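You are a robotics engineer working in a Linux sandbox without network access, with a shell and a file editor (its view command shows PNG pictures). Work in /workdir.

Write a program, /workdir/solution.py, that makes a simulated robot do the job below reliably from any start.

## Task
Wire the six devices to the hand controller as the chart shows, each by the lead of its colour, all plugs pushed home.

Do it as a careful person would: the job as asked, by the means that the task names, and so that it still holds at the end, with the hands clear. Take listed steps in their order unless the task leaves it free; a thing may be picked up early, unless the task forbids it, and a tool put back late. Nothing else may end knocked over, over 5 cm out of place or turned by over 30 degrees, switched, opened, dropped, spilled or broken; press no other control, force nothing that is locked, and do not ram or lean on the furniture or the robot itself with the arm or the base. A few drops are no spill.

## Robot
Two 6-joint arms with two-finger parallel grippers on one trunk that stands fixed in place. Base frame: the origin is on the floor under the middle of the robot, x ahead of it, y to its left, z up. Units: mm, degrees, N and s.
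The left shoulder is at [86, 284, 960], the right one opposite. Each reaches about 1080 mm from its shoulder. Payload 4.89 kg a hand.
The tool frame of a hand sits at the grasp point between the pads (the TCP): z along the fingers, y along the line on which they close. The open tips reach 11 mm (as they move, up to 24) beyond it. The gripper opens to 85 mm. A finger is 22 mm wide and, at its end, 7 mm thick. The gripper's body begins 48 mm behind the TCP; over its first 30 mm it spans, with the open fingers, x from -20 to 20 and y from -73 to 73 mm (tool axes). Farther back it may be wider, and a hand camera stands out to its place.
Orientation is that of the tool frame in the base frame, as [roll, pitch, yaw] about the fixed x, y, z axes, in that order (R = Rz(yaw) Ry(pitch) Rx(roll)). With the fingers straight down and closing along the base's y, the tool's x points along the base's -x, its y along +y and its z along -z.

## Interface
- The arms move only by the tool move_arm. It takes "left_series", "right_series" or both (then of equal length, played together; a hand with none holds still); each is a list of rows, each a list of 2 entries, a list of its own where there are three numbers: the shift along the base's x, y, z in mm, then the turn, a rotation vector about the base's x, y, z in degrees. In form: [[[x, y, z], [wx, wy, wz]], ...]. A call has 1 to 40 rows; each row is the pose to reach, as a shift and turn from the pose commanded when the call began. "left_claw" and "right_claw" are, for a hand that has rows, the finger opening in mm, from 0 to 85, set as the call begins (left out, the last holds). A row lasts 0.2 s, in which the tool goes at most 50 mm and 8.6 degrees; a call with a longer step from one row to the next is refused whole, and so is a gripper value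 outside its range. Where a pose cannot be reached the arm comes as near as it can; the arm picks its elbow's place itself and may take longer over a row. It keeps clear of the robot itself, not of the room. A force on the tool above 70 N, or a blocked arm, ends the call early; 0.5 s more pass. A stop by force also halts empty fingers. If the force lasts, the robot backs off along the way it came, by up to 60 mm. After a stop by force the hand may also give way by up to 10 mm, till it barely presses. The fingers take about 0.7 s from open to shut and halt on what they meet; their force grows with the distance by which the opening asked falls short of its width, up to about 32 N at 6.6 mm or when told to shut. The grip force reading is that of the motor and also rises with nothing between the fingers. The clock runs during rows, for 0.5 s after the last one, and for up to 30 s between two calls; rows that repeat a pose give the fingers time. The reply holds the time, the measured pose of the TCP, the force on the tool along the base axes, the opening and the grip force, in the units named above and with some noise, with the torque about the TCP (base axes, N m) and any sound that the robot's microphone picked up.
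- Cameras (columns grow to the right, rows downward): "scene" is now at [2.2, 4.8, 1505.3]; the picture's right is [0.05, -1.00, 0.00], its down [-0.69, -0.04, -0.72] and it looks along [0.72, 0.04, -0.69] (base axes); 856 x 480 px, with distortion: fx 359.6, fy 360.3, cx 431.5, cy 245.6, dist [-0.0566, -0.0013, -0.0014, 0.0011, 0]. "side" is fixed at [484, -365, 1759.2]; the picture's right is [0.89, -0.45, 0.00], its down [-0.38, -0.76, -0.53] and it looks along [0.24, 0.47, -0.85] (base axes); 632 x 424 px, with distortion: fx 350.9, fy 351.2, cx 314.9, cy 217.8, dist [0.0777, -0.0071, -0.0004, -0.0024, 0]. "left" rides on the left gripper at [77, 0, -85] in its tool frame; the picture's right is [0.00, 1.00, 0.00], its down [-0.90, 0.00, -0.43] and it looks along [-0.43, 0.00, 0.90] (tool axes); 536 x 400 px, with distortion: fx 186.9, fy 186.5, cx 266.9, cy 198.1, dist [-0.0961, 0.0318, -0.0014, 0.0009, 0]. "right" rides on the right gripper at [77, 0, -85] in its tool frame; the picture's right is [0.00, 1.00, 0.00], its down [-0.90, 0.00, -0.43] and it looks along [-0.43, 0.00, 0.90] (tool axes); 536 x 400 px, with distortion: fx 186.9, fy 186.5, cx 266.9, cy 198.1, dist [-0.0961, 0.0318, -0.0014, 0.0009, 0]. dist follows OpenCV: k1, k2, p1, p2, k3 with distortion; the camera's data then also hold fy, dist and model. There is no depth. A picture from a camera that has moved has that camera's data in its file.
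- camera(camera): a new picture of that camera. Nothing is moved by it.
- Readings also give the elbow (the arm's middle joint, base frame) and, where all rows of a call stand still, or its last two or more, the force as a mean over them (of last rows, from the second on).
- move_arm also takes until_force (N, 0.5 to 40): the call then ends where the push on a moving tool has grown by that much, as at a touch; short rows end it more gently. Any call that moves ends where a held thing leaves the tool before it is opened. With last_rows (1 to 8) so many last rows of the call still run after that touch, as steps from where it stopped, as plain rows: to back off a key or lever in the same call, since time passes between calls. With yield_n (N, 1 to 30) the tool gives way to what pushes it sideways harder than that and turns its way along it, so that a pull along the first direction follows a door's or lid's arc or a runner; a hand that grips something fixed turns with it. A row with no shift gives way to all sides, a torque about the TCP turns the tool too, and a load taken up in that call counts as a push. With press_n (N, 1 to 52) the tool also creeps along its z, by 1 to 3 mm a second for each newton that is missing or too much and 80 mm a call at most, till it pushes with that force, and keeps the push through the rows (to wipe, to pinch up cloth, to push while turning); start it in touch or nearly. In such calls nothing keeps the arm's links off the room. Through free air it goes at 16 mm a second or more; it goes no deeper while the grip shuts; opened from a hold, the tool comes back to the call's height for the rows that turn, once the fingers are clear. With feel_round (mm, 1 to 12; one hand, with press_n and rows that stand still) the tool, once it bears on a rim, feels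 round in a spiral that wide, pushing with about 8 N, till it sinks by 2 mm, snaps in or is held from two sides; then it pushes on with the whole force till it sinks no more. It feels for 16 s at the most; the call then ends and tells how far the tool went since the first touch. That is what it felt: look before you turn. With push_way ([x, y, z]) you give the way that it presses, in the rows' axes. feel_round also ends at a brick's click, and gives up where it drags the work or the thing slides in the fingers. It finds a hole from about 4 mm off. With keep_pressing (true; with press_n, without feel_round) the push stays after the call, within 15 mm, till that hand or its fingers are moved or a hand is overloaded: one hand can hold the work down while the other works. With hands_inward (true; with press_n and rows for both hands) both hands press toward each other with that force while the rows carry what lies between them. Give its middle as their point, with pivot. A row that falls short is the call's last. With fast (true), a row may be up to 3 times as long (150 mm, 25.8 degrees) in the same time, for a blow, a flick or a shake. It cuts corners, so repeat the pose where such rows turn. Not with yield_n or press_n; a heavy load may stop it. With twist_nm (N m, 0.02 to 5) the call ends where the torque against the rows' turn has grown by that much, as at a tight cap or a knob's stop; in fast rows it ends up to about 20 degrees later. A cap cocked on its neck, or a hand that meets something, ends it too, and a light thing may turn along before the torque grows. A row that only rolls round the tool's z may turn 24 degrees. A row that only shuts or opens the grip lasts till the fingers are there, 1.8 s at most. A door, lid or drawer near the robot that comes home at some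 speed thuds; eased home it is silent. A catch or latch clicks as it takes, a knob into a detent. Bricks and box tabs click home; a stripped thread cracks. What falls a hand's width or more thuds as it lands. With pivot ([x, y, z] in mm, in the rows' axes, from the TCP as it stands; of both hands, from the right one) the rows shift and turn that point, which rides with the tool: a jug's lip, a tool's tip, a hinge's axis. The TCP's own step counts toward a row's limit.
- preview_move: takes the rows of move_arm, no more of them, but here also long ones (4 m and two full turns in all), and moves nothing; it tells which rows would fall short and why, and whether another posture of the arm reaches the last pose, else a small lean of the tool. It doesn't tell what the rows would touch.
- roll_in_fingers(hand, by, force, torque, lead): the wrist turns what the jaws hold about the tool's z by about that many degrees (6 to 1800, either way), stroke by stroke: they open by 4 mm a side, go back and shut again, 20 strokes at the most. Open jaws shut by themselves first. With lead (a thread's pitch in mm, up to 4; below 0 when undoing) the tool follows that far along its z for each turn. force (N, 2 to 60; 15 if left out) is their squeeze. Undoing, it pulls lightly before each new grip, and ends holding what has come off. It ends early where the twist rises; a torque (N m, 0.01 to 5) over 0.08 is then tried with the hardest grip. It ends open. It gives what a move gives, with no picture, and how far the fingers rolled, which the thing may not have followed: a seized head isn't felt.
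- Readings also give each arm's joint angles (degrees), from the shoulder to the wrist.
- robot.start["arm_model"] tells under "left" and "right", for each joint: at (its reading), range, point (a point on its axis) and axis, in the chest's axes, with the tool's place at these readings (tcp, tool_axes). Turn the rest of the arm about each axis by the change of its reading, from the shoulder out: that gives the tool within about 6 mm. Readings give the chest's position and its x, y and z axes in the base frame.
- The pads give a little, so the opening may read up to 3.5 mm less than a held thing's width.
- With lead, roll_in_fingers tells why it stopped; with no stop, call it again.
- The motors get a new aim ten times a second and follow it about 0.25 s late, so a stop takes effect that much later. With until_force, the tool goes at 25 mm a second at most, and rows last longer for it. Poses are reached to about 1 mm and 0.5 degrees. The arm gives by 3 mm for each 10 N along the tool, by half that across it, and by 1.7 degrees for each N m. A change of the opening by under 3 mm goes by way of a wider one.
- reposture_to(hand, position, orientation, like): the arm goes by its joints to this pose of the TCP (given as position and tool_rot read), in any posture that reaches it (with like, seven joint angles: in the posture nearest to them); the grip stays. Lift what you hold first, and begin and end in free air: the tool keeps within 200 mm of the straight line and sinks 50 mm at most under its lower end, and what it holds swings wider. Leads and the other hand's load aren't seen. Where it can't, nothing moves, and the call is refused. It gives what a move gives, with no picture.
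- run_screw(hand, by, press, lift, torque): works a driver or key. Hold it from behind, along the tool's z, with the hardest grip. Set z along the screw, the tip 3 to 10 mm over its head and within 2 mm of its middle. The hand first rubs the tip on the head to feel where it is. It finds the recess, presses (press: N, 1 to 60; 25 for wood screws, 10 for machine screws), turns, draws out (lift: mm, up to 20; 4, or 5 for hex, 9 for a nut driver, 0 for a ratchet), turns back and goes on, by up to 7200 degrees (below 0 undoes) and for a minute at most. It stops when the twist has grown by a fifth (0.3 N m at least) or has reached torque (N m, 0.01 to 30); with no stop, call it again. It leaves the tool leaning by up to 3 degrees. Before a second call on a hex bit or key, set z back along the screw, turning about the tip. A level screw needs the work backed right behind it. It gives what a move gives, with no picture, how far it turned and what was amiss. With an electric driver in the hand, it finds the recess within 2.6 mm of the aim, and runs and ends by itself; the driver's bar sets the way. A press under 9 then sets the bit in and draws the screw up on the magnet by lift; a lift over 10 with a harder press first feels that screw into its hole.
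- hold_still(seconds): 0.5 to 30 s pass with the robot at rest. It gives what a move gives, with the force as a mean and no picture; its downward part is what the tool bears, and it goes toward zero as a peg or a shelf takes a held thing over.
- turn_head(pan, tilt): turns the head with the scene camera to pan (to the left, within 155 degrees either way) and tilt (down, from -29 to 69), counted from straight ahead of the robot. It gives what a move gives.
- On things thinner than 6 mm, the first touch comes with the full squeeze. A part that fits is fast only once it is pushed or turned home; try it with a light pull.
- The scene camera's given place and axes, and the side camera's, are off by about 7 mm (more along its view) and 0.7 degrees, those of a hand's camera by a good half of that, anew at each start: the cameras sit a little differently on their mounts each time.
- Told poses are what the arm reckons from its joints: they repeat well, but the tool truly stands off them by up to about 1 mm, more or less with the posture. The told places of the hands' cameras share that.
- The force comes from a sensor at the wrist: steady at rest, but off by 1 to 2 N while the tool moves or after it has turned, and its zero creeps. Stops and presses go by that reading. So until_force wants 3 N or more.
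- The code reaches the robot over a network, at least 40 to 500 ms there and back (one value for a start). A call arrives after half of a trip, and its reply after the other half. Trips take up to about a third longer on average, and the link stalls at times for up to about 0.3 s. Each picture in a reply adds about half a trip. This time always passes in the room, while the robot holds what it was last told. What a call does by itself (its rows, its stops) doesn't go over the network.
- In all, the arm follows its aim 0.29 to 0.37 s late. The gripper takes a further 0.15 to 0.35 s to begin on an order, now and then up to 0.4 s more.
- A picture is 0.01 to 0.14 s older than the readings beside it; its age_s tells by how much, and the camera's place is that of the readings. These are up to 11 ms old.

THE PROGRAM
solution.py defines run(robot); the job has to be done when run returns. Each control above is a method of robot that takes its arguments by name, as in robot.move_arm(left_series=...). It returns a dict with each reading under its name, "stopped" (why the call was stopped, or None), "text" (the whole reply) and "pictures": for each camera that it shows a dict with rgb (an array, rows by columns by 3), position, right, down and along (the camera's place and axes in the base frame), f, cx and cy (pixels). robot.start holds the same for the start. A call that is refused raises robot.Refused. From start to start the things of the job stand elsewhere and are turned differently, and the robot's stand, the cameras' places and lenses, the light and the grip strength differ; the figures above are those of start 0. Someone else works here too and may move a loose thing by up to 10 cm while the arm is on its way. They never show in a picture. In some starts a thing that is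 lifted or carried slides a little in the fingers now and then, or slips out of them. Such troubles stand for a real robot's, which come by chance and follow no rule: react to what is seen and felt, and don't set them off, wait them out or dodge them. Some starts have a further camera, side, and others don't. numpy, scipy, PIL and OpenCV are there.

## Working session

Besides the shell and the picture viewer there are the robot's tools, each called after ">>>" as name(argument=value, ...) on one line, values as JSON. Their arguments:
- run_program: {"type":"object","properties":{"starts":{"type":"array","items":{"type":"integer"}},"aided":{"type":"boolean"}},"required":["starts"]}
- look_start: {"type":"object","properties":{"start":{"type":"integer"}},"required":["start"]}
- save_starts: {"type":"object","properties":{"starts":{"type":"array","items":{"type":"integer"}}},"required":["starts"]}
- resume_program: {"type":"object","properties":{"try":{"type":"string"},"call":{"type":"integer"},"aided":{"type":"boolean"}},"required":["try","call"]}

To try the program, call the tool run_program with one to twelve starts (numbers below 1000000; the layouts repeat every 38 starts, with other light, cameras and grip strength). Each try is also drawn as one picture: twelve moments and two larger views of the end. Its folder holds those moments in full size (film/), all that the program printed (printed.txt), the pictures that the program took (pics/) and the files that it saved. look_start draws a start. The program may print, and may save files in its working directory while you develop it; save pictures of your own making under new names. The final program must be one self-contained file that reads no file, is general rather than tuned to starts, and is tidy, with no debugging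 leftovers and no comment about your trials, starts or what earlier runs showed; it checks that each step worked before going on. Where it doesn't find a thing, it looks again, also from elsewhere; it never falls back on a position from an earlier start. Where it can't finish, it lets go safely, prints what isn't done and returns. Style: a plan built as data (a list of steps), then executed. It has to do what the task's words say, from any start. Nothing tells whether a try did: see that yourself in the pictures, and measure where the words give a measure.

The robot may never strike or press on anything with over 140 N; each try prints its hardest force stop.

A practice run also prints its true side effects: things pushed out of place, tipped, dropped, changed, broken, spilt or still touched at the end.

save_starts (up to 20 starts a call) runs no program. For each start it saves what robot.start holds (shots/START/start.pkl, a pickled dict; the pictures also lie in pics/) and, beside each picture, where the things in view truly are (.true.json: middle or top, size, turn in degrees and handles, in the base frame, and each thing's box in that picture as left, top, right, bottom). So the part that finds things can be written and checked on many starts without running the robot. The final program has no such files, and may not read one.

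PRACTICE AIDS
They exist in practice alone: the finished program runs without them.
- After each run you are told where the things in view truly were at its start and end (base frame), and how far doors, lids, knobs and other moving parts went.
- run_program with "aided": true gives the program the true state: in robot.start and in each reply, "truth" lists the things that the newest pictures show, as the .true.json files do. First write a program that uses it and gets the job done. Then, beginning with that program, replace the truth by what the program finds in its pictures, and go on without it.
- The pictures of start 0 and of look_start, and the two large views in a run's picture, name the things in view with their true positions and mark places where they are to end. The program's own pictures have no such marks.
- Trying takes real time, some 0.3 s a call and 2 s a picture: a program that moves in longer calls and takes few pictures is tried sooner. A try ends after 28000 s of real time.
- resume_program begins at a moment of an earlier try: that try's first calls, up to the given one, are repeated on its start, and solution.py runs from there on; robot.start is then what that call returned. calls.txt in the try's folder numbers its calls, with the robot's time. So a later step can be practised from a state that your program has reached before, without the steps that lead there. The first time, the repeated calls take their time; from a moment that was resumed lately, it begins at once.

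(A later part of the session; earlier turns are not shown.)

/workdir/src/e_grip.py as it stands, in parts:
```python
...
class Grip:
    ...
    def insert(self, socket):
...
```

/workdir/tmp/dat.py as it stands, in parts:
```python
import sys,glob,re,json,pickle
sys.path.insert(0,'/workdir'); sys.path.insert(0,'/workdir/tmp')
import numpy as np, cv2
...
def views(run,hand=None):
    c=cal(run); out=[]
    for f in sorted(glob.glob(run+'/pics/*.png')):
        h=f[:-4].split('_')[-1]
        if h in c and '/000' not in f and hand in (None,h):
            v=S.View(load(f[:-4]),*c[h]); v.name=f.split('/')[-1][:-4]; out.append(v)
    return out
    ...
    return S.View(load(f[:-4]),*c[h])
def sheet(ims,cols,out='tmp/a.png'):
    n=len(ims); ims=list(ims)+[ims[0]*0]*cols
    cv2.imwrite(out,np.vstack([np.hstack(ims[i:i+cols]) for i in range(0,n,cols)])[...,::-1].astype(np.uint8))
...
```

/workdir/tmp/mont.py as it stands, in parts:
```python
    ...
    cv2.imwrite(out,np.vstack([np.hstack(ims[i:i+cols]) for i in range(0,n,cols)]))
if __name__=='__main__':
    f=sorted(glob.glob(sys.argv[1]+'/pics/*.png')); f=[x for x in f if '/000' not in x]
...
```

```bash
cd /workdir; ls runs/007_start1; find runs/007_start1 -name log.txt | xargs wc -l; sed -n '/connect/,$p' $(find runs/007_start1 -name log.txt) | head -150 | cut -c1-260
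```

```text
calls.txt
film
film.png
log.txt
pics
printed.txt
solution.py
810 runs/007_start1/log.txt
[050 82] > connect  WRIST
[050 82] > find  black
[052 86]    pic right <[29.5, -281.5, 175.0] y-0 l5> w 85.2
[052 86]       true black [47.2, -293.9, 3.9] 9.9 [17.0, 11.0, 49.0]
[052 86] < find [<black [-14.3, -270.1, 5.5] y10 p0 s0.94>, <black [45.1, -294.3, 5.5] y10 p0 s0.92>]
[052 86] > free_spot  <right l20 c1.5> <black [-14.3, -270.1, 5.5] y10 p0 s0.94> WRIST [45.1, -294.3, 5.5]
[054 88]    pic right <[-39.9, -199.6, 174.9] y-0 l5> w 85.2
[054 88] < free_spot <black [-80.0, -195.0, 5.5] y0 p0 s0.00>
[054 88] > examine <right l20 c1.5> <black [-14.3, -270.1, 5.5] y10 p0 s0.94>
[055 91]    go r <[-6.6, -202.6, 65.4] y9 l20> aim [-6.6, -202.8, 65.0] F [-1.7, 0.0, -0.3] w 31.6 {'claw': 31, 'settle': 2}  
[056 91]    pic right <[-6.6, -202.6, 65.4] y9 l20> w 31.6
[058 94]    pic right <[-16.1, -269.8, 65.4] y10 l20> w 31.6
[058 94]       true black [-12.8, -269.9, 3.9] 9.9 [17.0, 11.0, 49.0]
[058 94] < examine [<black [-15.4, -269.0, 4.9] y12 p9 s0.83>, ]
[058 94] > pick <right l20 c1.5> <black [-15.4, -269.0, 4.9] y12 p9 s0.83>
[060 98]    go r <[-16.5, -269.0, 4.8] y12 l29> aim [-16.4, -269.1, 4.5] F [-0.2, 0.0, -0.1] w 31.6 {'step': 4, 'settle': 2, 'until_force': 7}  
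[061 101]    go r <[-16.5, -269.0, 5.0] y12 l29> aim [-16.4, -269.1, 4.5] F [0.1, -0.0, 0.4] w 16.7 {'claw': 0, 'settle': 4}  
[061 101] > lay <right l20 c1.5> <black [-80.0, -195.0, 5.5] y0 p0 s0.00>
[064 108]    go r <[-81.0, -194.7, 7.5] y0 l20> aim [-81.0, -195.0, 5.8] F [-0.1, -0.3, 2.9] w 16.7 {'step': 4, 'until_force': 6}  
[065 110]    go r <[-81.6, -194.7, 5.9] y0 l20> aim [-81.0, -195.0, 5.8] F [0.2, -0.3, -0.1] w 29.4 {'claw': 29.7, 'settle': 3}  
[066 111]    go r <[-91.8, -194.9, 33.8] y0 l20> aim [-91.3, -195.0, 34.0] F [-0.1, -0.5, -0.8] w 29.4 {'step': 15, 'settle': 0}  
[066 111] > find  black
[069 115]    pic right <[-2.7, -244.5, 175.2] y0 l5> w 85.2
[069 115] < find [<black [-59.5, -186.2, 5.5] y32 p0 s0.92>, <black [42.5, -288.6, 5.5] y-7 p0 s0.85>]
[069 115] > examine <right l20 c1.5> <black [42.5, -288.6, 5.5] y-7 p0 s0.85>
[070 118]    go r <[53.9, -354.9, 65.0] y-6 l20> aim [53.9, -355.3, 65.0] F [0.1, -0.3, -0.3] w 30.4 {'claw': 31, 'settle': 2}  
[071 118]    pic right <[53.9, -354.9, 65.0] y-6 l20> w 30.4
[073 120]    pic right <[41.3, -288.2, 65.5] y-6 l20> w 30.4
[073 120]       true black [44.2, -290.1, 3.9] -8.1 [17.0, 11.0, 49.0]
[073 120] < examine [<black [42.7, -288.9, 4.3] y-8 p4 s0.90>, ]
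[073 120] > pick <right l20 c1.5> <black [42.7, -288.9, 4.3] y-8 p4 s0.90>
[075 125]    go r <[41.8, -288.2, 4.1] y-8 l24> aim [41.7, -288.7, 4.0] F [-0.1, 0.2, 0.5] w 30.4 {'step': 4, 'settle': 2, 'until_force': 7}  
[076 127]    go r <[41.6, -288.2, 4.1] y-8 l24> aim [41.7, -288.7, 4.0] F [0.2, 0.1, 0.3] w 16.7 {'claw': 0, 'settle': 4}  
[076 127] > insert <right l20 c1.5> WRIST
[079 137]    go r <[-31.3, 69.3, 31.8] y0 l20> aim [-31.0, 69.0, 31.8] F [0.0, 0.2, 0.6] w 16.7 {'step': 15, 'settle': 2}  
[080 137]    pic right <[-31.3, 69.3, 31.8] y0 l20> w 16.7
[080 137]       true black [-28.5, 69.1, 31.9] -0.1 [17.0, 11.0, 49.0]
[081 140]    go r <[-17.0, 68.9, 32.3] y0 l20> aim [-17.0, 68.9, 32.3] F [-1.3, -0.2, -0.5] w 16.7 {'step': 2, 'until_force': 17} stopped in row 12 (right hand): the force on the tool changed by as much as was asked; the commanded pose now lies on the row's li
[082 142]    go r <[-15.8, 69.0, 32.1] y0 l20> aim [-17.0, 68.9, 32.3] F [-0.1, 0.0, -0.5] w 29.4 {'claw': 29.7, 'settle': 3}  
[083 143]    go r <[-26.9, 69.7, 60.3] y0 l20> aim [-27.0, 68.9, 60.6] F [-0.5, 0.0, -0.8] w 29.4 {'step': 15, 'settle': 0}  
[083 143] > connect  WRIST CAMERA
[083 143] > find  black
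[086 148]    pic right <[-43.8, -185.4, 174.6] y-0 l6> w 85.2
[086 148] < find [<black [-115.5, -69.6, 5.5] y-61 p0 s0.89>]
[086 148] > examine <right l20 c1.5> <black [-115.5, -69.6, 5.5] y-61 p0 s0.89>
[087 152]    go r <[-48.5, -54.6, 64.5] y-61 l20> aim [-49.4, -55.1, 65.0] F [3.9, 0.4, -0.3] w 31.3 {'claw': 31, 'settle': 2}  
[088 152]    pic right <[-48.5, -54.6, 64.5] y-61 l20> w 31.3
[090 154]    pic right <[-115.9, -68.3, 64.8] y-61 l20> w 31.3
[090 154]       true black [-114.9, -70.3, 3.9] -62.1 [17.0, 11.0, 49.0]
[090 154] < examine [<black [-115.2, -65.2, 7.2] y-58 p12 s0.77>, ]
[090 154] > pick <right l20 c1.5> <black [-115.2, -65.2, 7.2] y-58 p12 s0.77>
[092 159]    go r <[-114.9, -64.1, 6.9] y-58 l33> aim [-115.7, -64.4, 6.8] F [-0.1, -0.4, -0.3] w 31.3 {'step': 4, 'settle': 2, 'until_force': 7}  
[093 162]    go r <[-114.9, -64.2, 7.1] y-58 l33> aim [-115.7, -64.4, 6.8] F [-0.2, -0.6, 0.0] w 16.7 {'claw': 0, 'settle': 4}  
[093 162] > insert <right l20 c1.5> WRIST CAMERA
[094 164]    go r <[-103.4, -57.1, 109.9] y-44 l30> aim [-103.4, -57.1, 109.9] F [-0.8, -0.2, 0.3] w 0.0 {'step': 25} stopped in row 10 (right hand): the held thing left the tool; the commanded pose is now the measured one heard: thud
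[094 164] !! insert the right hand was stopped: stopped in row 10 (right hand): the held thing left the tool; the commanded pose is now the measured one
[094 164] > let_go 
[094 164] > find  black
[097 169]    pic right <[-49.8, -69.7, 175.0] y-0 l5> w 84.9
[097 169] < find [<black [-107.6, -62.7, 5.5] y-57 p0 s0.88>]
[097 169] > examine <right l20 c1.5> <black [-107.6, -62.7, 5.5] y-57 p0 s0.88>
[098 174]    go r <[-151.8, -114.4, 64.6] y-57 l20> aim [-151.5, -114.3, 65.0] F [0.3, -0.6, 0.2] w 31.3 {'claw': 31, 'settle': 2}  
[099 174]    pic right <[-151.8, -114.4, 64.6] y-57 l20> w 31.3
[101 176]    pic right <[-108.6, -62.3, 64.7] y-57 l20> w 31.3
[101 176]       true black [-107.8, -63.3, 3.9] -57.1 [17.0, 11.0, 49.0]
[101 176] < examine [<black [-108.5, -61.4, 4.2] y-62 p10 s0.84>, ]
[101 176] > pick <right l20 c5.0> <black [-108.5, -61.4, 4.2] y-62 p10 s0.84>
[103 181]    go r <[-109.8, -60.2, 7.3] y-62 l30> aim [-109.3, -60.0, 7.3] F [0.1, 0.5, 0.0] w 31.3 {'step': 4, 'settle': 2, 'until_force': 7}  
[104 183]    go r <[-109.8, -60.2, 7.4] y-62 l30> aim [-109.3, -60.0, 7.3] F [0.3, 0.3, 0.2] w 16.7 {'claw': 0, 'settle': 4}  
[104 183] > insert <right l20 c5.0> WRIST CAMERA
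[106 190]    go r <[33.0, -38.6, 88.8] y-1 l20> aim [33.0, -38.0, 88.3] F [-3.4, -1.1, 0.3] w 17.1 {'step': 15, 'settle': 2}  
[107 190]    pic right <[33.0, -38.6, 88.8] y-1 l20> w 17.1
[107 190]       true black [36.4, -39.0, 84.9] -1.1 [17.0, 11.0, 49.0]
[108 193]    go r <[38.2, -37.7, 89.3] y-0 l20> aim [38.2, -37.7, 89.3] F [-3.8, 0.1, 0.9] w 17.1 {'step': 2, 'until_force': 17} stopped in row 8 (right hand): the force on the tool changed by as much as was asked; the commanded pose now lies on the row's line
[109 195]    go r <[19.4, -38.2, 87.0] y0 l20> aim [18.0, -38.0, 88.3] F [0.1, -0.1, -0.7] w 17.1 {'step': 5}  
[109 195] !! insert the plug stopped 10 mm short of home in WRIST CAMERA
[109 195] > let_go 
[111 200]    go r <[-108.9, -38.2, 10.5] y0 l21> aim [-108.9, -38.2, 10.5] F [0.4, -0.0, 0.6] w 16.7 {'step': 4, 'until_force': 6} stopped in row 7 (right hand): the force on the tool changed by as much as was asked; the commanded pose now lies on the row's li
[112 202]    go r <[-109.0, -38.2, 10.5] y0 l21> aim [-108.9, -38.2, 10.5] F [-0.2, -0.3, 0.2] w 30.1 {'claw': 29.7, 'settle': 3}  
[112 202] > find  black
[115 205]    pic right <[-50.2, -62.7, 174.3] y0 l5> w 85.2
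[115 205] < find [<black [-99.1, -38.2, 5.5] y-43 p0 s0.91>]
[115 205] > examine <right l20 c1.5> <black [-99.1, -38.2, 5.5] y-43 p0 s0.91>
[116 210]    go r <[-129.5, -98.5, 64.3] y-43 l20> aim [-129.4, -98.8, 65.0] F [2.9, 0.5, -0.7] w 30.7 {'claw': 31, 'settle': 2}  
[117 210]    pic right <[-129.5, -98.5, 64.3] y-43 l20> w 30.7
[119 212]    pic right <[-100.1, -37.1, 64.2] y-43 l20> w 30.7
[119 212]       true black [-98.7, -39.2, 4.9] -44.1 [17.0, 11.0, 49.0]
[119 212] < examine [<black [-99.6, -37.3, 4.2] y-47 p7 s0.82>, ]
[119 212] > pick <right l20 c5.0> <black [-99.6, -37.3, 4.2] y-47 p7 s0.82>
[121 217]    go r <[-100.8, -36.7, 7.7] y-47 l27> aim [-100.6, -36.3, 7.3] F [-0.5, 0.1, 0.0] w 30.7 {'step': 4, 'settle': 2, 'until_force': 7}  
[122 219]    go r <[-100.6, -36.5, 6.8] y-47 l27> aim [-100.6, -36.3, 7.3] F [-0.4, 0.1, 0.0] w 16.7 {'claw': 0, 'settle': 4}  
[122 219] > insert <right l20 c5.0> WRIST CAMERA
[124 226]    go r <[33.3, -38.1, 87.9] y-0 l20> aim [33.0, -38.0, 88.3] F [-3.2, -0.3, 0.0] w 16.7 {'step': 15, 'settle': 2}  
[125 226]    pic right <[33.3, -38.1, 87.9] y-0 l20> w 16.7
[125 226]       true black [36.4, -38.0, 85.9] -0.1 [17.0, 11.0, 49.0]
[126 229]    go r <[46.2, -38.1, 88.5] y-0 l20> aim [46.2, -38.1, 88.5] F [-2.0, -0.1, 1.4] w 16.7 {'step': 2, 'until_force': 17} stopped in row 12 (right hand): the force on the tool changed by as much as was asked; the commanded pose now lies on the row's li
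[127 230]    go r <[47.3, -37.9, 88.4] y-0 l20> aim [46.2, -38.1, 88.5] F [0.0, 0.0, 0.1] w 30.1 {'claw': 29.7, 'settle': 3}  
[128 232] > connect  LIGHT
[128 232] > find  yellow
[131 236]    pic right <[-31.9, -380.0, 174.6] y0 l5> w 85.2
[131 236]       true yellow [-16.4, -389.4, 4.9] 12.9 [12.0, 12.0, 54.0]
[131 236] < find [<yellow [-78.7, -369.8, 6.0] y13 p0 s0.94>, <yellow [-17.7, -390.2, 6.0] y13 p0 s0.92>]
[131 236] > examine <right l20 c1.5> <yellow [-17.7, -390.2, 6.0] y13 p0 s0.92>
[132 240]    go r <[-13.4, -322.3, 64.7] y13 l20> aim [-14.2, -322.5, 65.0] F [-0.7, -0.2, -0.5] w 26.0 {'claw': 26, 'settle': 2}  
[133 240]    pic right <[-13.4, -322.3, 64.7] y13 l20> w 26.0
[135 242]    pic right <[-17.9, -390.3, 64.9] y13 l20> w 26.0
[135 242]       true yellow [-16.4, -389.4, 4.9] 12.9 [12.0, 12.0, 54.0]
[135 242] < examine [<yellow [-17.7, -389.5, 5.8] y15 p6 s0.90>, ]
[135 242] > pick <right l20 c1.5> <yellow [-17.7, -389.5, 5.8] y15 p6 s0.90>
[137 247]    go r <[-18.0, -389.3, 4.9] y14 l26> aim [-18.6, -389.8, 5.0] F [0.0, 0.1, -0.1] w 26.0 {'step': 4, 'settle': 2, 'until_force': 7}  
[138 249]    go r <[-18.0, -389.3, 4.9] y14 l26> aim [-18.6, -389.8, 5.0] F [0.1, -0.0, 0.1] w 12.1 {'claw': 0, 'settle': 4}  
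[138 249] > insert <right l20 c1.5> LIGHT
[141 259]    go r <[-35.2, 23.1, 31.2] y0 l20> aim [-36.0, 23.0, 31.3] F [1.1, 0.2, 0.6] w 12.1 {'step': 15, 'settle': 2}  
[142 259]    pic right <[-35.2, 23.1, 31.2] y0 l20> w 12.1
[142 259]       true yellow [-33.0, 23.1, 30.9] -0.1 [12.0, 12.0, 54.0]
[143 262]    go r <[-29.4, 23.7, 30.6] y-0 l20> aim [-29.4, 23.7, 30.6] F [-2.2, -0.2, -0.4] w 12.1 {'step': 2, 'until_force': 17} stopped in row 8 (right hand): the force on the tool changed by as much as was asked; the commanded pose now lies on the row's li
[144 264]    go r <[-49.7, 22.9, 31.3] y-0 l20> aim [-51.0, 23.0, 31.3] F [0.0, 0.3, 0.0] w 12.1 {'step': 5}  
[144 264] !! insert the plug stopped 13 mm short of home in LIGHT
[144 264] > let_go 
[146 268]    go r <[-109.0, 22.5, 6.9] y-0 l20> aim [-110.0, 23.0, 6.0] F [-0.1, 0.5, 0.8] w 12.1 {'step': 4, 'until_force': 6}  
[147 270]    go r <[-109.0, 22.5, 6.9] y-0 l20> aim [-110.0, 23.0, 6.0] F [-0.1, 0.5, 0.3] w 25.7 {'claw': 25.1, 'settle': 3}  
[147 270] > find  yellow
[150 276]    pic right <[-32.4, -380.3, 174.9] y0 l6> w 85.2
[152 278]    pic right <[-39.5, -300.9, 175.4] y0 l6> w 85.2
[154 281]    pic right <[-39.5, -480.7, 175.4] y0 l6> w 85.2
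[156 284]    pic right <[110.5, -400.4, 175.2] y0 l16> w 85.2
[158 288]    pic right <[-39.0, -0.5, 175.2] y0 l5> w 85.2
[158 288] < find [<yellow [-108.3, 20.4, 6.0] y8 p0 s0.92>, <yellow [-154.2, -70.9, 6.0] y-27 p0 s0.90>]
[158 288] > examine <right l20 c1.5> <yellow [-154.2, -70.9, 6.0] y-27 p0 s0.90>
[159 292]    go r <[-106.4, -22.9, 65.5] y-27 l20> aim [-107.5, -21.9, 65.0] F [1.3, 0.7, 0.2] w 25.7 {'claw': 26, 'settle': 2}  
[160 292]    pic right <[-106.4, -22.9, 65.5] y-27 l20> w 25.7
[162 294]    pic right <[-154.8, -70.9, 65.0] y-27 l20> w 25.7
[162 294]       true yellow [-152.9, -70.9, 5.9] -26.1 [12.0, 12.0, 54.0]
[162 294] < examine [<yellow [-154.9, -69.7, 6.8] y-25 p7 s0.91>, ]
[162 294] > pick <right l20 c5.0> <yellow [-154.9, -69.7, 6.8] y-25 p7 s0.91>
[164 299]    go r <[-155.3, -70.0, 9.8] y-25 l28> aim [-156.1, -69.2, 9.4] F [-0.4, 0.4, 0.2] w 25.7 {'step': 4, 'settle': 2, 'until_force': 7}  
[165 302]    go r <[-155.3, -69.9, 10.0] y-25 l28> aim [-156.1, -69.2, 9.4] F [-0.2, 0.5, 0.6] w 12.1 {'claw': 0, 'settle': 4}  
[165 302] > insert <right l20 c5.0> LIGHT
[167 308]    go r <[-34.9, 22.7, 34.9] y0 l20> aim [-36.0, 23.0, 34.8] F [-1.1, 0.1, 0.0] w 12.1 {'step': 15, 'settle': 2}  
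[168 308]    pic right <[-34.9, 22.7, 34.9] y0 l20> w 12.1
[168 308]       true yellow [-33.0, 23.1, 29.9] -0.1 [12.0, 12.0, 54.0]
[169 310]    go r <[-29.5, 22.6, 35.2] y0 l20> aim [-29.5, 22.6, 35.2] F [-2.3, 0.0, -0.1] w 12.1 {'step': 2, 'until_force': 17} stopped in row 8 (right hand): the force on the tool changed by as much as was asked; the commanded pose now lies on the row's line
[170 312]    go r <[-50.0, 22.7, 34.8] y0 l21> aim [-51.0, 23.0, 34.8] F [0.6, -0.7, -0.6] w 12.1 {'step': 5}  
[170 312] !! insert the plug stopped 14 mm short of home in LIGHT
[170 312] > let_go 
[172 317]    go r <[-108.5, 22.7, 10.7] y0 l21> aim [-108.5, 22.7, 10.7] F [0.5, 0.1, 0.7] w 12.1 {'step': 4, 'until_force': 6} stopped in row 7 (right hand): the force on the tool changed by as much as was asked; the commanded pose now lies on the row's line,
[173 318]    go r <[-108.5, 22.8, 10.7] y0 l21> aim [-108.5, 22.7, 10.7] F [0.1, 0.5, 0.0] w 24.8 {'claw': 25.1, 'settle': 3}  
[173 318] > find  yellow
[176 322]    pic right <[-50.4, -25.1, 175.1] y0 l5> w 85.2
[176 322] < find [<yellow [-106.5, 22.6, 6.0] y-2 p0 s0.95>, <yellow [-52.6, 41.7, 6.0] y-9 p0 s0.89>]
```

```bash
cd /workdir; grep -h -E "until_force': 17" runs/007_start*/log.txt | sed -E 's/stopped in row ([0-9]+).*(line[^h]*)/ r\1 \2/' | cut -c1-330 | head -40; grep -h CAL runs/007*/log.txt | cut -c1-250; ls runs/007_start1/film | head -20
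```

```text
[081 140]    go r <[-17.0, 68.9, 32.3] y0 l20> aim [-17.0, 68.9, 32.3] F [-1.3, -0.2, -0.5] w 16.7 {'step': 2, 'until_force': 17}  r12 line, as far along as the tool got heard: snap
[108 193]    go r <[38.2, -37.7, 89.3] y-0 l20> aim [38.2, -37.7, 89.3] F [-3.8, 0.1, 0.9] w 17.1 {'step': 2, 'until_force': 17}  r8 line, as far along as the tool got 
[126 229]    go r <[46.2, -38.1, 88.5] y-0 l20> aim [46.2, -38.1, 88.5] F [-2.0, -0.1, 1.4] w 16.7 {'step': 2, 'until_force': 17}  r12 line, as far along as the tool got heard: snap
[143 262]    go r <[-29.4, 23.7, 30.6] y-0 l20> aim [-29.4, 23.7, 30.6] F [-2.2, -0.2, -0.4] w 12.1 {'step': 2, 'until_force': 17}  r8 line, as far along as the tool got 
[169 310]    go r <[-29.5, 22.6, 35.2] y0 l20> aim [-29.5, 22.6, 35.2] F [-2.3, 0.0, -0.1] w 12.1 {'step': 2, 'until_force': 17}  r8 line, as far along as the tool got 
[188 348]    go l <[-33.2, 22.5, 35.3] y0 l19> aim [-33.2, 22.5, 35.3] F [-2.7, -0.3, 0.1] w 12.1 {'step': 2, 'until_force': 17}  r7 line, as far along as the tool got 
[206 379]    go l <[-34.0, 22.9, 31.5] y0 l19> aim [-34.0, 22.9, 31.5] F [-3.0, 0.3, 0.4] w 12.1 {'step': 2, 'until_force': 17}  r7 line, as far along as the tool got 
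[228 418]    go l <[-31.3, 22.6, 31.3] y0 l20> aim [-31.3, 22.6, 31.3] F [-3.3, -0.6, 0.9] w 12.1 {'step': 2, 'until_force': 17}  r7 line, as far along as the tool got 
[246 449]    go l <[-33.7, 22.1, 31.9] y-0 l20> aim [-33.7, 22.1, 31.9] F [-1.9, 0.2, 0.3] w 12.1 {'step': 2, 'until_force': 17}  r6 line, as far along as the tool got 
[264 482]    go l <[32.7, 189.4, 88.3] y-0 l19> aim [32.7, 189.4, 88.3] F [-3.2, 0.2, 0.7] w 12.1 {'step': 2, 'until_force': 17}  r8 line, as far along as the tool got 
[282 515]    go l <[32.3, 189.5, 84.5] y0 l20> aim [32.3, 189.5, 84.5] F [-2.8, 0.0, 0.0] w 12.1 {'step': 2, 'until_force': 17}  r7 line, as far along as the tool got 
[300 548]    go l <[32.5, 189.7, 84.6] y-0 l20> aim [32.5, 189.7, 84.6] F [-3.2, 0.4, 1.3] w 12.1 {'step': 2, 'until_force': 17}  r7 line, as far along as the tool got 
[318 580]    go l <[32.1, 190.0, 84.5] y-0 l19> aim [32.1, 190.0, 84.5] F [-3.1, -0.6, 0.7] w 12.1 {'step': 2, 'until_force': 17}  r7 line, as far along as the tool got 
[336 613]    go l <[33.0, 189.8, 84.2] y0 l20> aim [33.0, 189.8, 84.2] F [-2.7, -0.1, -1.3] w 12.1 {'step': 2, 'until_force': 17}  r7 line, as far along as the tool got 
[354 646]    go l <[32.4, 189.8, 84.0] y0 l19> aim [32.4, 189.8, 84.0] F [-2.9, 0.3, -0.7] w 12.1 {'step': 2, 'until_force': 17}  r8 line, as far along as the tool got 
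[395 726]    go r <[-16.8, -23.1, 29.7] y-0 l19> aim [-16.8, -23.1, 29.7] F [-0.8, -0.2, 0.1] w 12.7 {'step': 2, 'until_force': 17}  r13 line, as far along as the tool got heard: snap
[411 758]    go r <[47.6, -190.4, 87.1] y-0 l20> aim [47.6, -190.4, 87.1] F [-0.9, -0.7, -1.9] w 13.3 {'step': 2, 'until_force': 17}  r13 line, as far along as the tool got heard: snap
[429 795]    go l <[-16.2, 114.4, 31.4] y-0 l21> aim [-16.2, 114.4, 31.4] F [-1.4, 0.7, 2.2] w 16.1 {'step': 2, 'until_force': 17}  r14 line, as far along as the tool got heard: snap
[447 827]    go l <[48.3, 113.5, 84.4] y-0 l20> aim [48.3, 113.5, 84.4] F [-1.7, -2.0, 1.2] w 16.1 {'step': 2, 'until_force': 17}  r14 line, as far along as the tool got heard: snap
[494 913]    go l <[-17.0, -115.6, 32.6] y0 l20> aim [-17.0, -115.6, 32.6] F [-1.2, 0.3, 2.0] w 12.1 {'step': 2, 'until_force': 17}  r15 line, as far along as the tool got heard: snap
[565 1055]    go r <[49.2, -114.0, 88.7] y0 l20> aim [49.2, -114.0, 88.7] F [-3.9, -1.0, 2.3] w 12.1 {'step': 2, 'until_force': 17}  r15 line, as far along as the tool got heard: snap
[600 1126]    go l <[-23.9, -68.8, 30.8] y-0 l20> aim [-23.9, -68.8, 30.8] F [-2.3, 1.0, 0.5] w 16.7 {'step': 2, 'until_force': 17}  r9 line, as far along as the tool got 
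[082 140]    go r <[-28.1, 70.2, 31.1] y-0 l20> aim [-28.1, 70.2, 31.1] F [-1.8, 0.4, -0.1] w 16.8 {'step': 2, 'until_force': 17}  r7 line, as far along as the tool got 
[105 185]    go l <[-27.4, 68.3, 32.2] y-0 l20> aim [-27.4, 68.3, 32.2] F [-1.7, -1.3, 1.4] w 17.6 {'step': 2, 'until_force': 17}  r7 line, as far along as the tool got 
[130 226]    go l <[-26.3, 68.6, 32.2] y-0 l20> aim [-26.3, 68.6, 32.2] F [-2.2, -0.2, -0.3] w 16.8 {'step': 2, 'until_force': 17}  r7 line, as far along as the tool got 
[216 367]    go r <[-31.0, 22.3, 31.4] y-0 l20> aim [-31.0, 22.3, 31.4] F [-2.1, 0.4, -0.5] w 12.0 {'step': 2, 'until_force': 17}  r7 line, as far along as the tool got 
[246 424]    go l <[-32.0, 22.8, 31.6] y0 l20> aim [-32.0, 22.8, 31.6] F [-2.5, -0.2, 0.0] w 12.0 {'step': 2, 'until_force': 17}  r7 line, as far along as the tool got 
[264 459]    go l <[-30.6, 22.9, 31.7] y-0 l20> aim [-30.6, 22.9, 31.7] F [-2.5, 0.4, 1.2] w 12.4 {'step': 2, 'until_force': 17}  r7 line, as far along as the tool got 
[282 493]    go l <[-30.9, 23.0, 31.3] y0 l19> aim [-30.9, 23.0, 31.3] F [-1.9, -0.1, -0.8] w 12.0 {'step': 2, 'until_force': 17}  r8 line, as far along as the tool got 
[368 648]    go r <[-16.1, -23.3, 35.1] y0 l20> aim [-16.1, -23.3, 35.1] F [-0.4, -0.9, 1.8] w 12.8 {'step': 2, 'until_force': 17}  r13 line, as far along as the tool got heard: snap
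[384 679]    go r <[38.2, -189.4, 86.7] y0 l20> aim [38.2, -189.4, 86.7] F [-3.1, 0.3, -0.1] w 13.2 {'step': 2, 'until_force': 17}  r8 line, as far along as the tool got 
[402 714]    go r <[47.7, -190.4, 83.8] y-0 l20> aim [47.7, -190.4, 83.8] F [-2.4, -0.6, -0.9] w 12.8 {'step': 2, 'until_force': 17}  r13 line, as far along as the tool got heard: snap
[420 750]    go l <[-16.5, 114.2, 30.7] y-0 l20> aim [-16.5, 114.2, 30.7] F [-1.5, 0.1, -1.3] w 15.9 {'step': 2, 'until_force': 17}  r14 line, as far along as the tool got heard: snap
[436 780]    go l <[48.6, 113.5, 83.6] y-0 l20> aim [48.6, 113.5, 83.6] F [-2.1, -2.5, 0.3] w 15.9 {'step': 2, 'until_force': 17}  r14 line, as far along as the tool got heard: snap
[453 814]    go l <[-16.6, -115.5, 31.5] y-0 l20> aim [-16.6, -115.5, 31.5] F [-2.0, -3.0, 1.4] w 12.0 {'step': 2, 'until_force': 17}  r14 line, as far along as the tool got heard: snap
[567 1047]    go l <[-24.2, -68.5, 27.9] y1 l20> aim [-24.2, -68.5, 27.9] F [-0.9, -2.4, -3.3] w 16.8 {'step': 2, 'until_force': 17}  r9 line, as far along as the tool got 
[607 1120]    go l <[-22.5, -68.7, 36.7] y0 l20> aim [-22.5, -68.7, 36.7] F [-2.3, 0.2, -1.7] w 17.2 {'step': 2, 'until_force': 17}  r9 line, as far along as the tool got 
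[653 1206]    go r <[49.5, 37.6, 87.7] y0 l20> aim [49.5, 37.6, 87.7] F [-2.2, -0.6, -0.5] w 16.8 {'step': 2, 'until_force': 17}  r13 line, as far along as the tool got heard: snap
[019 28] CAL left [789.2567546123537, -49.61239053689778, 740.1708052343074, 0.022854201363271993, -1.0667469529159441, 2.7449296997076096, -0.021445344069544833, -0.37005362531476804, -0.3238057674703891, -0.18019376251657976]
[043 69] CAL right [789.0245875750446, -50.03609213140045, 741.069776209531, 0.0587439581936017, -2.521475688439428, 1.7289624918933248, 7.212416974015808, -0.40460377281293575, -0.426303556482756, 0.599442988007781]
[019 28] CAL left [790.063514806062, -49.56092914708646, 740.7288379159611, 0.1007153384409417, 0.08023097230284561, 4.308281763103175, 5.423530990084188, 0.06543639710475191, -0.0001322962451448429, 0.19588508794663728]
[043 67] CAL right [790.0522276934487, -48.93346525238223, 741.1316710602471, 0.0017596428807648886, 0.8659258611810471, -0.6576527881607972, -7.741502933853218, -0.29458872413015863, -0.02990305933180934, 0.403616002162434]
00_0s.png
01_52s.png
02_91s.png
03_148s.png
04_212s.png
05_331s.png
06_456s.png
07_664s.png
08_779s.png
09_963s.png
10_1129s.png
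11_1311s.png
```

View /workdir/runs/007_start1/film.png

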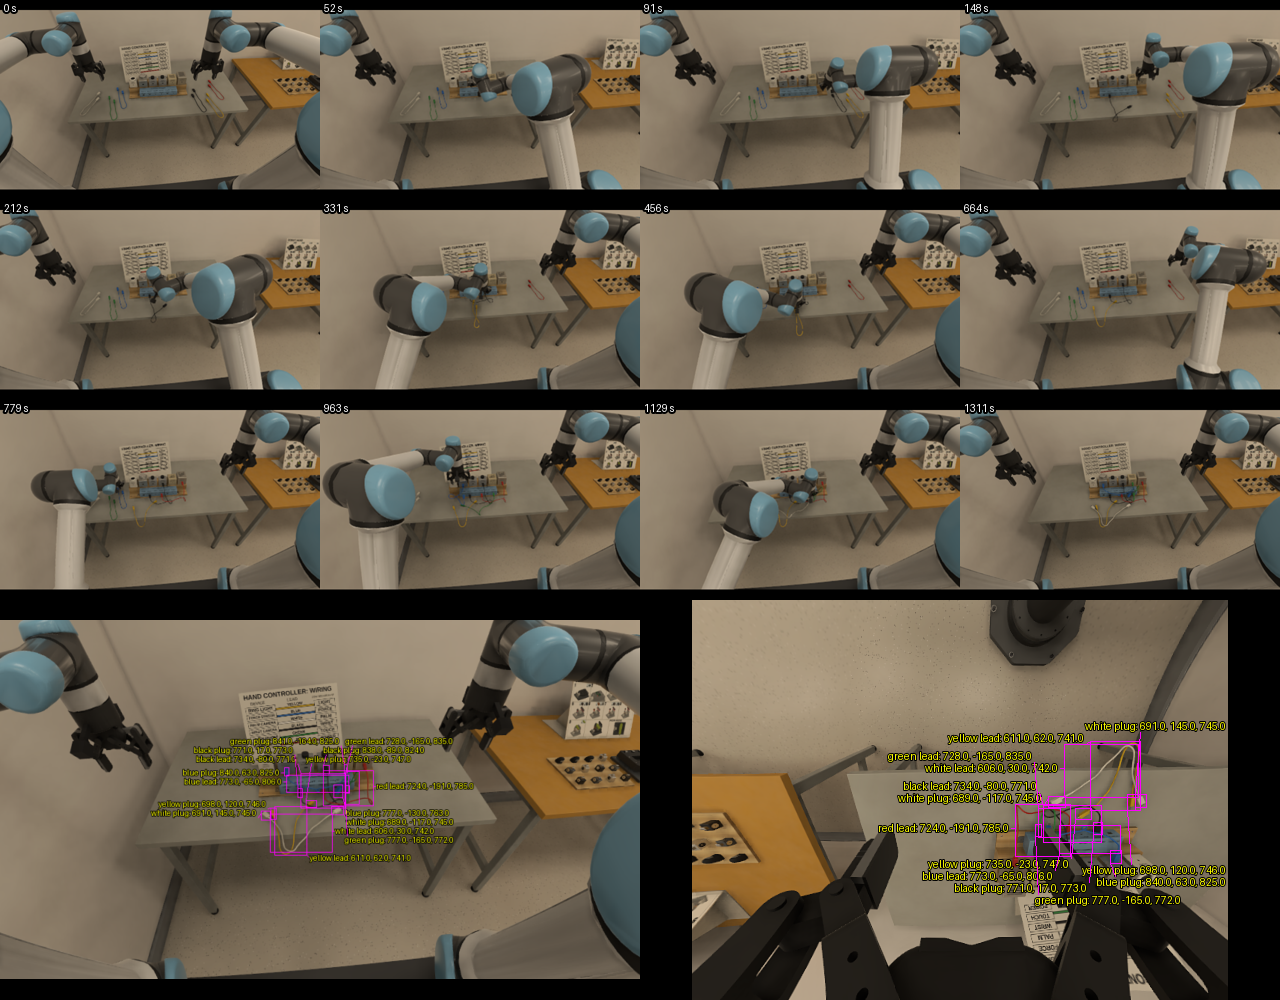

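```bash
cd /workdir; sed -n '/connect  TOUCH$/,/connect  PALM CAM/p' runs/007_start1/log.txt | grep -v -E "true|> (find|examine)|claw" | cut -c1-170 | head -90; ls runs/007_start1/pics | grep png | tr '\n' ' ' | tail -c 900
```

```text
[449 830] > connect  TOUCH
[452 834]    pic left <[14.7, 366.4, 173.1] y-0 l5> w 85.2
[452 834] < find [<green [21.9, 388.1, 6.0] y14 p0 s0.88>, <green [-23.3, 342.2, 6.0] y13 p0 s0.86>]
[452 834] > free_spot  <left l20 c1.5> <green [-23.3, 342.2, 6.0] y13 p0 s0.86> TOUCH [21.9, 388.1, 6.0]
[454 838]    pic left <[-40.0, 201.1, 172.9] y-0 l5> w 85.2
[454 838] < free_spot <green [-65.0, 165.0, 6.0] y30 p0 s0.00>
[456 841]    pic left <[-19.5, 411.6, 63.1] y13 l20> w 26.4
[458 844]    pic left <[-24.1, 343.7, 62.9] y13 l20> w 26.4
[458 844] < examine [<green [-23.2, 342.8, 5.6] y14 p3 s0.86>, ]
[458 844] > pick <left l20 c1.5> <green [-23.2, 342.8, 5.6] y14 p3 s0.86>
[460 848]    go l <[-23.6, 343.7, 4.2] y13 l23> aim [-23.6, 343.7, 4.2] F [0.1, -0.4, 0.8] w 26.4 {'step': 4, 'settle': 2, 'until_force': 7} stopped in row 9 (left hand):
[460 848] !! pick something is in the way of the fingers at the green plug
[460 848] > let_go 
[463 852]    pic left <[13.5, 365.3, 174.8] y-0 l5> w 85.2
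[463 852] < find [<green [22.0, 388.7, 6.0] y14 p0 s0.88>, <green [-22.9, 342.9, 6.0] y13 p0 s0.85>]
[463 852] > free_spot  <left l20 c1.5> <green [-22.9, 342.9, 6.0] y13 p0 s0.85> TOUCH [22.0, 388.7, 6.0]
[465 855]    pic left <[-40.3, 199.9, 174.8] y-0 l5> w 85.2
[465 855] < free_spot <green [-65.0, 165.0, 6.0] y30 p0 s0.00>
[467 859]    pic left <[-18.5, 410.4, 64.9] y13 l20> w 26.0
[469 861]    pic left <[-23.9, 342.8, 65.2] y13 l20> w 26.0
[469 861] < examine [<green [-24.0, 342.9, 6.1] y14 p3 s0.85>, ]
[469 861] > pick <left l20 c1.5> <green [-24.0, 342.9, 6.1] y14 p3 s0.85>
[471 866]    go l <[-25.1, 343.0, 5.3] y14 l23> aim [-24.9, 342.6, 5.3] F [-0.1, -0.4, 0.4] w 26.0 {'step': 4, 'settle': 2, 'until_force': 7}  
[472 868] > lay <left l20 c1.5> <green [-65.0, 165.0, 6.0] y30 p0 s0.00>
[475 875]    go l <[-65.8, 165.5, 6.3] y30 l20> aim [-65.9, 164.5, 5.8] F [-0.6, 0.9, 2.8] w 12.1 {'step': 4, 'until_force': 6}  
[477 879]    go l <[-75.4, 159.7, 34.2] y30 l20> aim [-74.8, 159.4, 34.0] F [-0.6, 0.3, -0.2] w 25.7 {'step': 15, 'settle': 0}  
[480 883]    pic left <[-7.1, 277.1, 175.3] y-0 l5> w 85.2
[482 886]    pic left <[-40.1, 300.5, 174.5] y0 l5> w 85.2
[482 886] < find [<green [-33.3, 320.8, 6.0] y39 p0 s0.89>, <green [-58.4, 168.9, 6.0] y7 p0 s0.85>]
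[484 890]    pic left <[-60.2, 383.2, 65.3] y39 l20> w 26.4
[486 892]    pic left <[-34.6, 320.8, 64.7] y39 l20> w 26.4
[486 892] < examine [<green [-34.0, 320.5, 6.0] y40 p3 s0.85>, ]
[486 892] > pick <left l20 c1.5> <green [-34.0, 320.5, 6.0] y40 p3 s0.85>
[488 896]    go l <[-35.0, 320.4, 5.2] y40 l23> aim [-34.8, 319.9, 5.2] F [0.4, 0.2, 0.5] w 26.4 {'step': 4, 'settle': 2, 'until_force': 7}  
[489 899] > insert <left l20 c1.5> TOUCH
[492 909]    go l <[-36.0, -114.6, 30.8] y0 l20> aim [-36.0, -115.0, 31.3] F [-1.0, 0.4, -0.3] w 12.1 {'step': 15, 'settle': 2}  
[493 909]    pic left <[-36.0, -114.6, 30.8] y0 l20> w 12.1
[494 913]    go l <[-17.0, -115.6, 32.6] y0 l20> aim [-17.0, -115.6, 32.6] F [-1.2, 0.3, 2.0] w 12.1 {'step': 2, 'until_force': 17} stopped in row 15 (left hand): the for
[496 916]    go l <[-26.9, -114.7, 58.6] y0 l20> aim [-27.2, -115.6, 60.8] F [-0.0, -0.2, -0.2] w 24.8 {'step': 15, 'settle': 0}  
[496 916] > connect  TOUCH READER
[499 920]    pic left <[-43.1, 169.7, 173.6] y-0 l5> w 84.9
[501 923]    pic left <[-39.7, 300.3, 173.9] y-0 l5> w 84.9
[503 927]    pic left <[-39.8, 0.5, 173.9] y-0 l5> w 84.9
[506 935]    pic right <[-39.8, -299.7, 175.7] y0 l6> w 85.2
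[508 938]    pic right <[110.3, -400.0, 175.6] y0 l16> w 85.2
[510 941]    pic right <[-40.0, -479.8, 175.8] y0 l5> w 85.2
[510 941] < find [<green [-84.7, 123.5, 6.0] y67 p0 s0.68>]
[512 947]    pic right <[-136.9, 166.4, 66.0] y67 l21> w 26.0
[514 949]    pic right <[-84.5, 122.9, 66.4] y67 l21> w 26.0
[514 949] < examine [<green [-84.5, 123.9, 4.9] y66 p1 s0.69>, ]
[514 949] > pick <right l20 c1.5> <green [-84.5, 123.9, 4.9] y66 p1 s0.69>
[516 953]    go r <[-82.5, 123.5, 12.3] y67 l22> aim [-82.5, 123.5, 12.3] F [1.0, -0.0, 1.6] w 26.0 {'step': 4, 'settle': 2, 'until_force': 7} stopped in row 8 (right han
[516 953] !! pick something is in the way of the fingers at the green plug
[516 953] > let_go 
[520 963]    pic left <[-50.1, 124.2, 173.6] y-0 l5> w 84.9
[522 966]    pic left <[-40.1, 0.9, 173.4] y-0 l5> w 84.9
[524 969]    pic left <[-39.8, 300.8, 173.1] y-0 l5> w 84.9
[527 976]    pic right <[-40.4, -299.5, 174.3] y0 l5> w 85.2
[529 979]    pic right <[109.5, -400.0, 174.2] y0 l15> w 85.2
[531 982]    pic right <[-39.9, -479.9, 175.0] y0 l5> w 85.2
[531 982] < find [<green [-84.9, 122.8, 6.0] y67 p0 s0.68>]
[533 988]    pic right <[-137.0, 166.0, 64.4] y67 l20> w 26.4
[535 990]    pic right <[-85.8, 122.3, 64.6] y67 l20> w 26.4
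[535 990] < examine [<green [-85.0, 122.9, 5.2] y66 p2 s0.68>, ]
[535 990] > pick <right l20 c5.0> <green [-85.0, 122.9, 5.2] y66 p2 s0.68>
[537 995]    go r <[-84.2, 121.7, 9.6] y66 l22> aim [-85.5, 121.9, 7.9] F [3.1, -0.0, 3.6] w 26.7 {'step': 4, 'settle': 2, 'until_force': 7}  
[538 997] !! pick the grip on the green plug reads 2.8 mm
[538 997] > let_go 
[543 1009]    pic left <[-49.9, 123.5, 173.3] y-0 l5> w 84.9
[545 1012]    pic left <[-40.2, 0.4, 173.3] y-0 l5> w 84.9
[547 1016]    pic left <[-40.1, 300.6, 173.1] y-0 l5> w 84.9
[550 1023]    pic right <[-40.1, -299.8, 174.6] y-0 l5> w 85.2
[552 1026]    pic right <[109.7, -400.6, 174.7] y-0 l15> w 85.2
[554 1029]    pic right <[-40.4, -480.5, 174.5] y-0 l5> w 85.2
[554 1029] < find [<green [-80.5, 124.9, 6.0] y74 p0 s0.66>]
[556 1034]    pic right <[-137.8, 160.9, 64.9] y74 l20> w 26.4
[558 1036]    pic right <[-80.7, 123.8, 64.2] y74 l20> w 26.4
[558 1036] < examine [<green [-80.3, 125.7, 5.3] y75 p2 s0.51>, ]
[558 1036] > pick <right l20 c5.0> <green [-80.3, 125.7, 5.3] y75 p2 s0.51>
[560 1041]    go r <[-80.9, 124.7, 8.3] y75 l22> aim [-80.6, 124.6, 8.0] F [-0.4, 0.0, 1.1] w 26.4 {'step': 4, 'settle': 2, 'until_force': 7}  
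[561 1044] > insert <right l20 c5.0> TOUCH READER
[563 1051]    go r <[27.9, -113.5, 87.5] y0 l20> aim [28.0, -114.0, 87.8] F [3.5, 1.2, 0.1] w 12.1 {'step': 15, 'settle': 2}  
[564 1051]    pic right <[27.9, -113.5, 87.5] y0 l20> w 12.1
[565 1055]    go r <[49.2, -114.0, 88.7] y0 l20> aim [49.2, -114.0, 88.7] F [-3.9, -1.0, 2.3] w 12.1 {'step': 2, 'until_force': 17} stopped in row 15 (right hand): the fo
[567 1058] > connect  PALM
[571 1067]    pic left <[62.9, 483.0, 172.8] y-0 l15> w 84.9
[571 1067] < find [<white [80.9, 487.0, 5.5] y-25 p0 s0.85>, <white [16.8, 478.9, 5.5] y-25 p0 s0.81>]
[571 1067] > free_spot  <left l20 c1.5> <white [16.8, 478.9, 5.5] y-25 p0 s0.81> PALM [80.9, 487.0, 5.5]
[573 1070]    pic left <[-40.2, 200.3, 173.0] y-0 l5> w 84.9
[573 1070] < free_spot <white [-65.0, 255.0, 5.5] y0 p0 s0.00>
53_left.png 555_left.png 557_left.png 560_right.png 562_right.png 564_right.png 566_right.png 568_right.png 575_left.png 577_left.png 579_left.png 582_right.png 584_right.png 586_right.png 588_right.png 590_right.png 598_left.png 600_left.png 603_left.png 606_right.png 608_right.png 610_right.png 612_right.png 614_right.png 620_right.png 627_left.png 630_left.png 632_left.png 634_left.png 645_left.png 647_left.png 649_left.png 656_left.png 665_left.png 667_left.png 669_left.png 671_left.png 673_left.png 675_left.png 677_left.png 682_left.png 684_left.png 686_left.png 691_left.png 694_left.png 696_left.png 701_left.png 703_left.png 705_left.png 710_left.png 712_left.png 714_left.png 719_left.png 721_left.png 723_left.png 728_left.png 730_left.png 733_left.png 738_left.png 740_left.png 742_left.png 747_left.png 749_left.png 751_left.png 756_left.png 758_left.png 760_left.png 766_scene.png 
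```

```bash
cd /workdir; head -12 runs/007_start1/calls.txt | cut -c1-150; cat > tmp/pp.py <<'E'
"""pp.py RUN n1 n2 ... : montage of the hand pictures whose log call numbers are given"""
import sys,glob,re
sys.path.insert(0,'/workdir/tmp')
import cv2, numpy as np
def table(run):
    files=[f for f in sorted(glob.glob(run+'/pics/*.png'),key=lambda f:int(f.split('/')[-1].split('_')[0])) if '/000' not in f and ('left' in f or 'right' in f)]
    ns=[int(l[1:].split()[0]) for l in open(run+'/log.txt') if '   pic ' in l]
    assert len(files)==len(ns),(len(files),len(ns))
    return dict(zip(ns,files))
if __name__=='__main__':
    run='runs/'+sys.argv[1]; T=table(run); ims=[]
    for n in sys.argv[2:]:
        im=cv2.imread(T[int(n)])[:330]; im=np.clip(im*1.25,0,255).astype(np.uint8); cv2.putText(im,n,(5,15),0,.5,(0,255,255),1); ims.append(im)
    cols=3 if len(ims)>4 else 2; n=len(ims); ims+=[ims[0]*0]*cols
    out=np.vstack([np.hstack(ims[i:i+cols]) for i in range(0,n,cols)])
    if cols==2: out=cv2.resize(out,None,fx=1.4,fy=1.4,interpolation=cv2.INTER_CUBIC)
    cv2.imwrite('tmp/a.png',out)
E
python tmp/pp.py 007_start1 086 131 394 428 454 493 499 503 514 558 564 573
```

```text
1 2.2 s move_arm
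2 4.5 s move_arm
3 4.7 s camera
4 9.0 s move_arm
5 9.3 s camera
6 11.2 s move_arm
7 11.4 s camera
8 13.2 s move_arm
9 13.4 s camera
10 15.4 s move_arm
11 15.6 s camera
12 18.6 s move_arm
```

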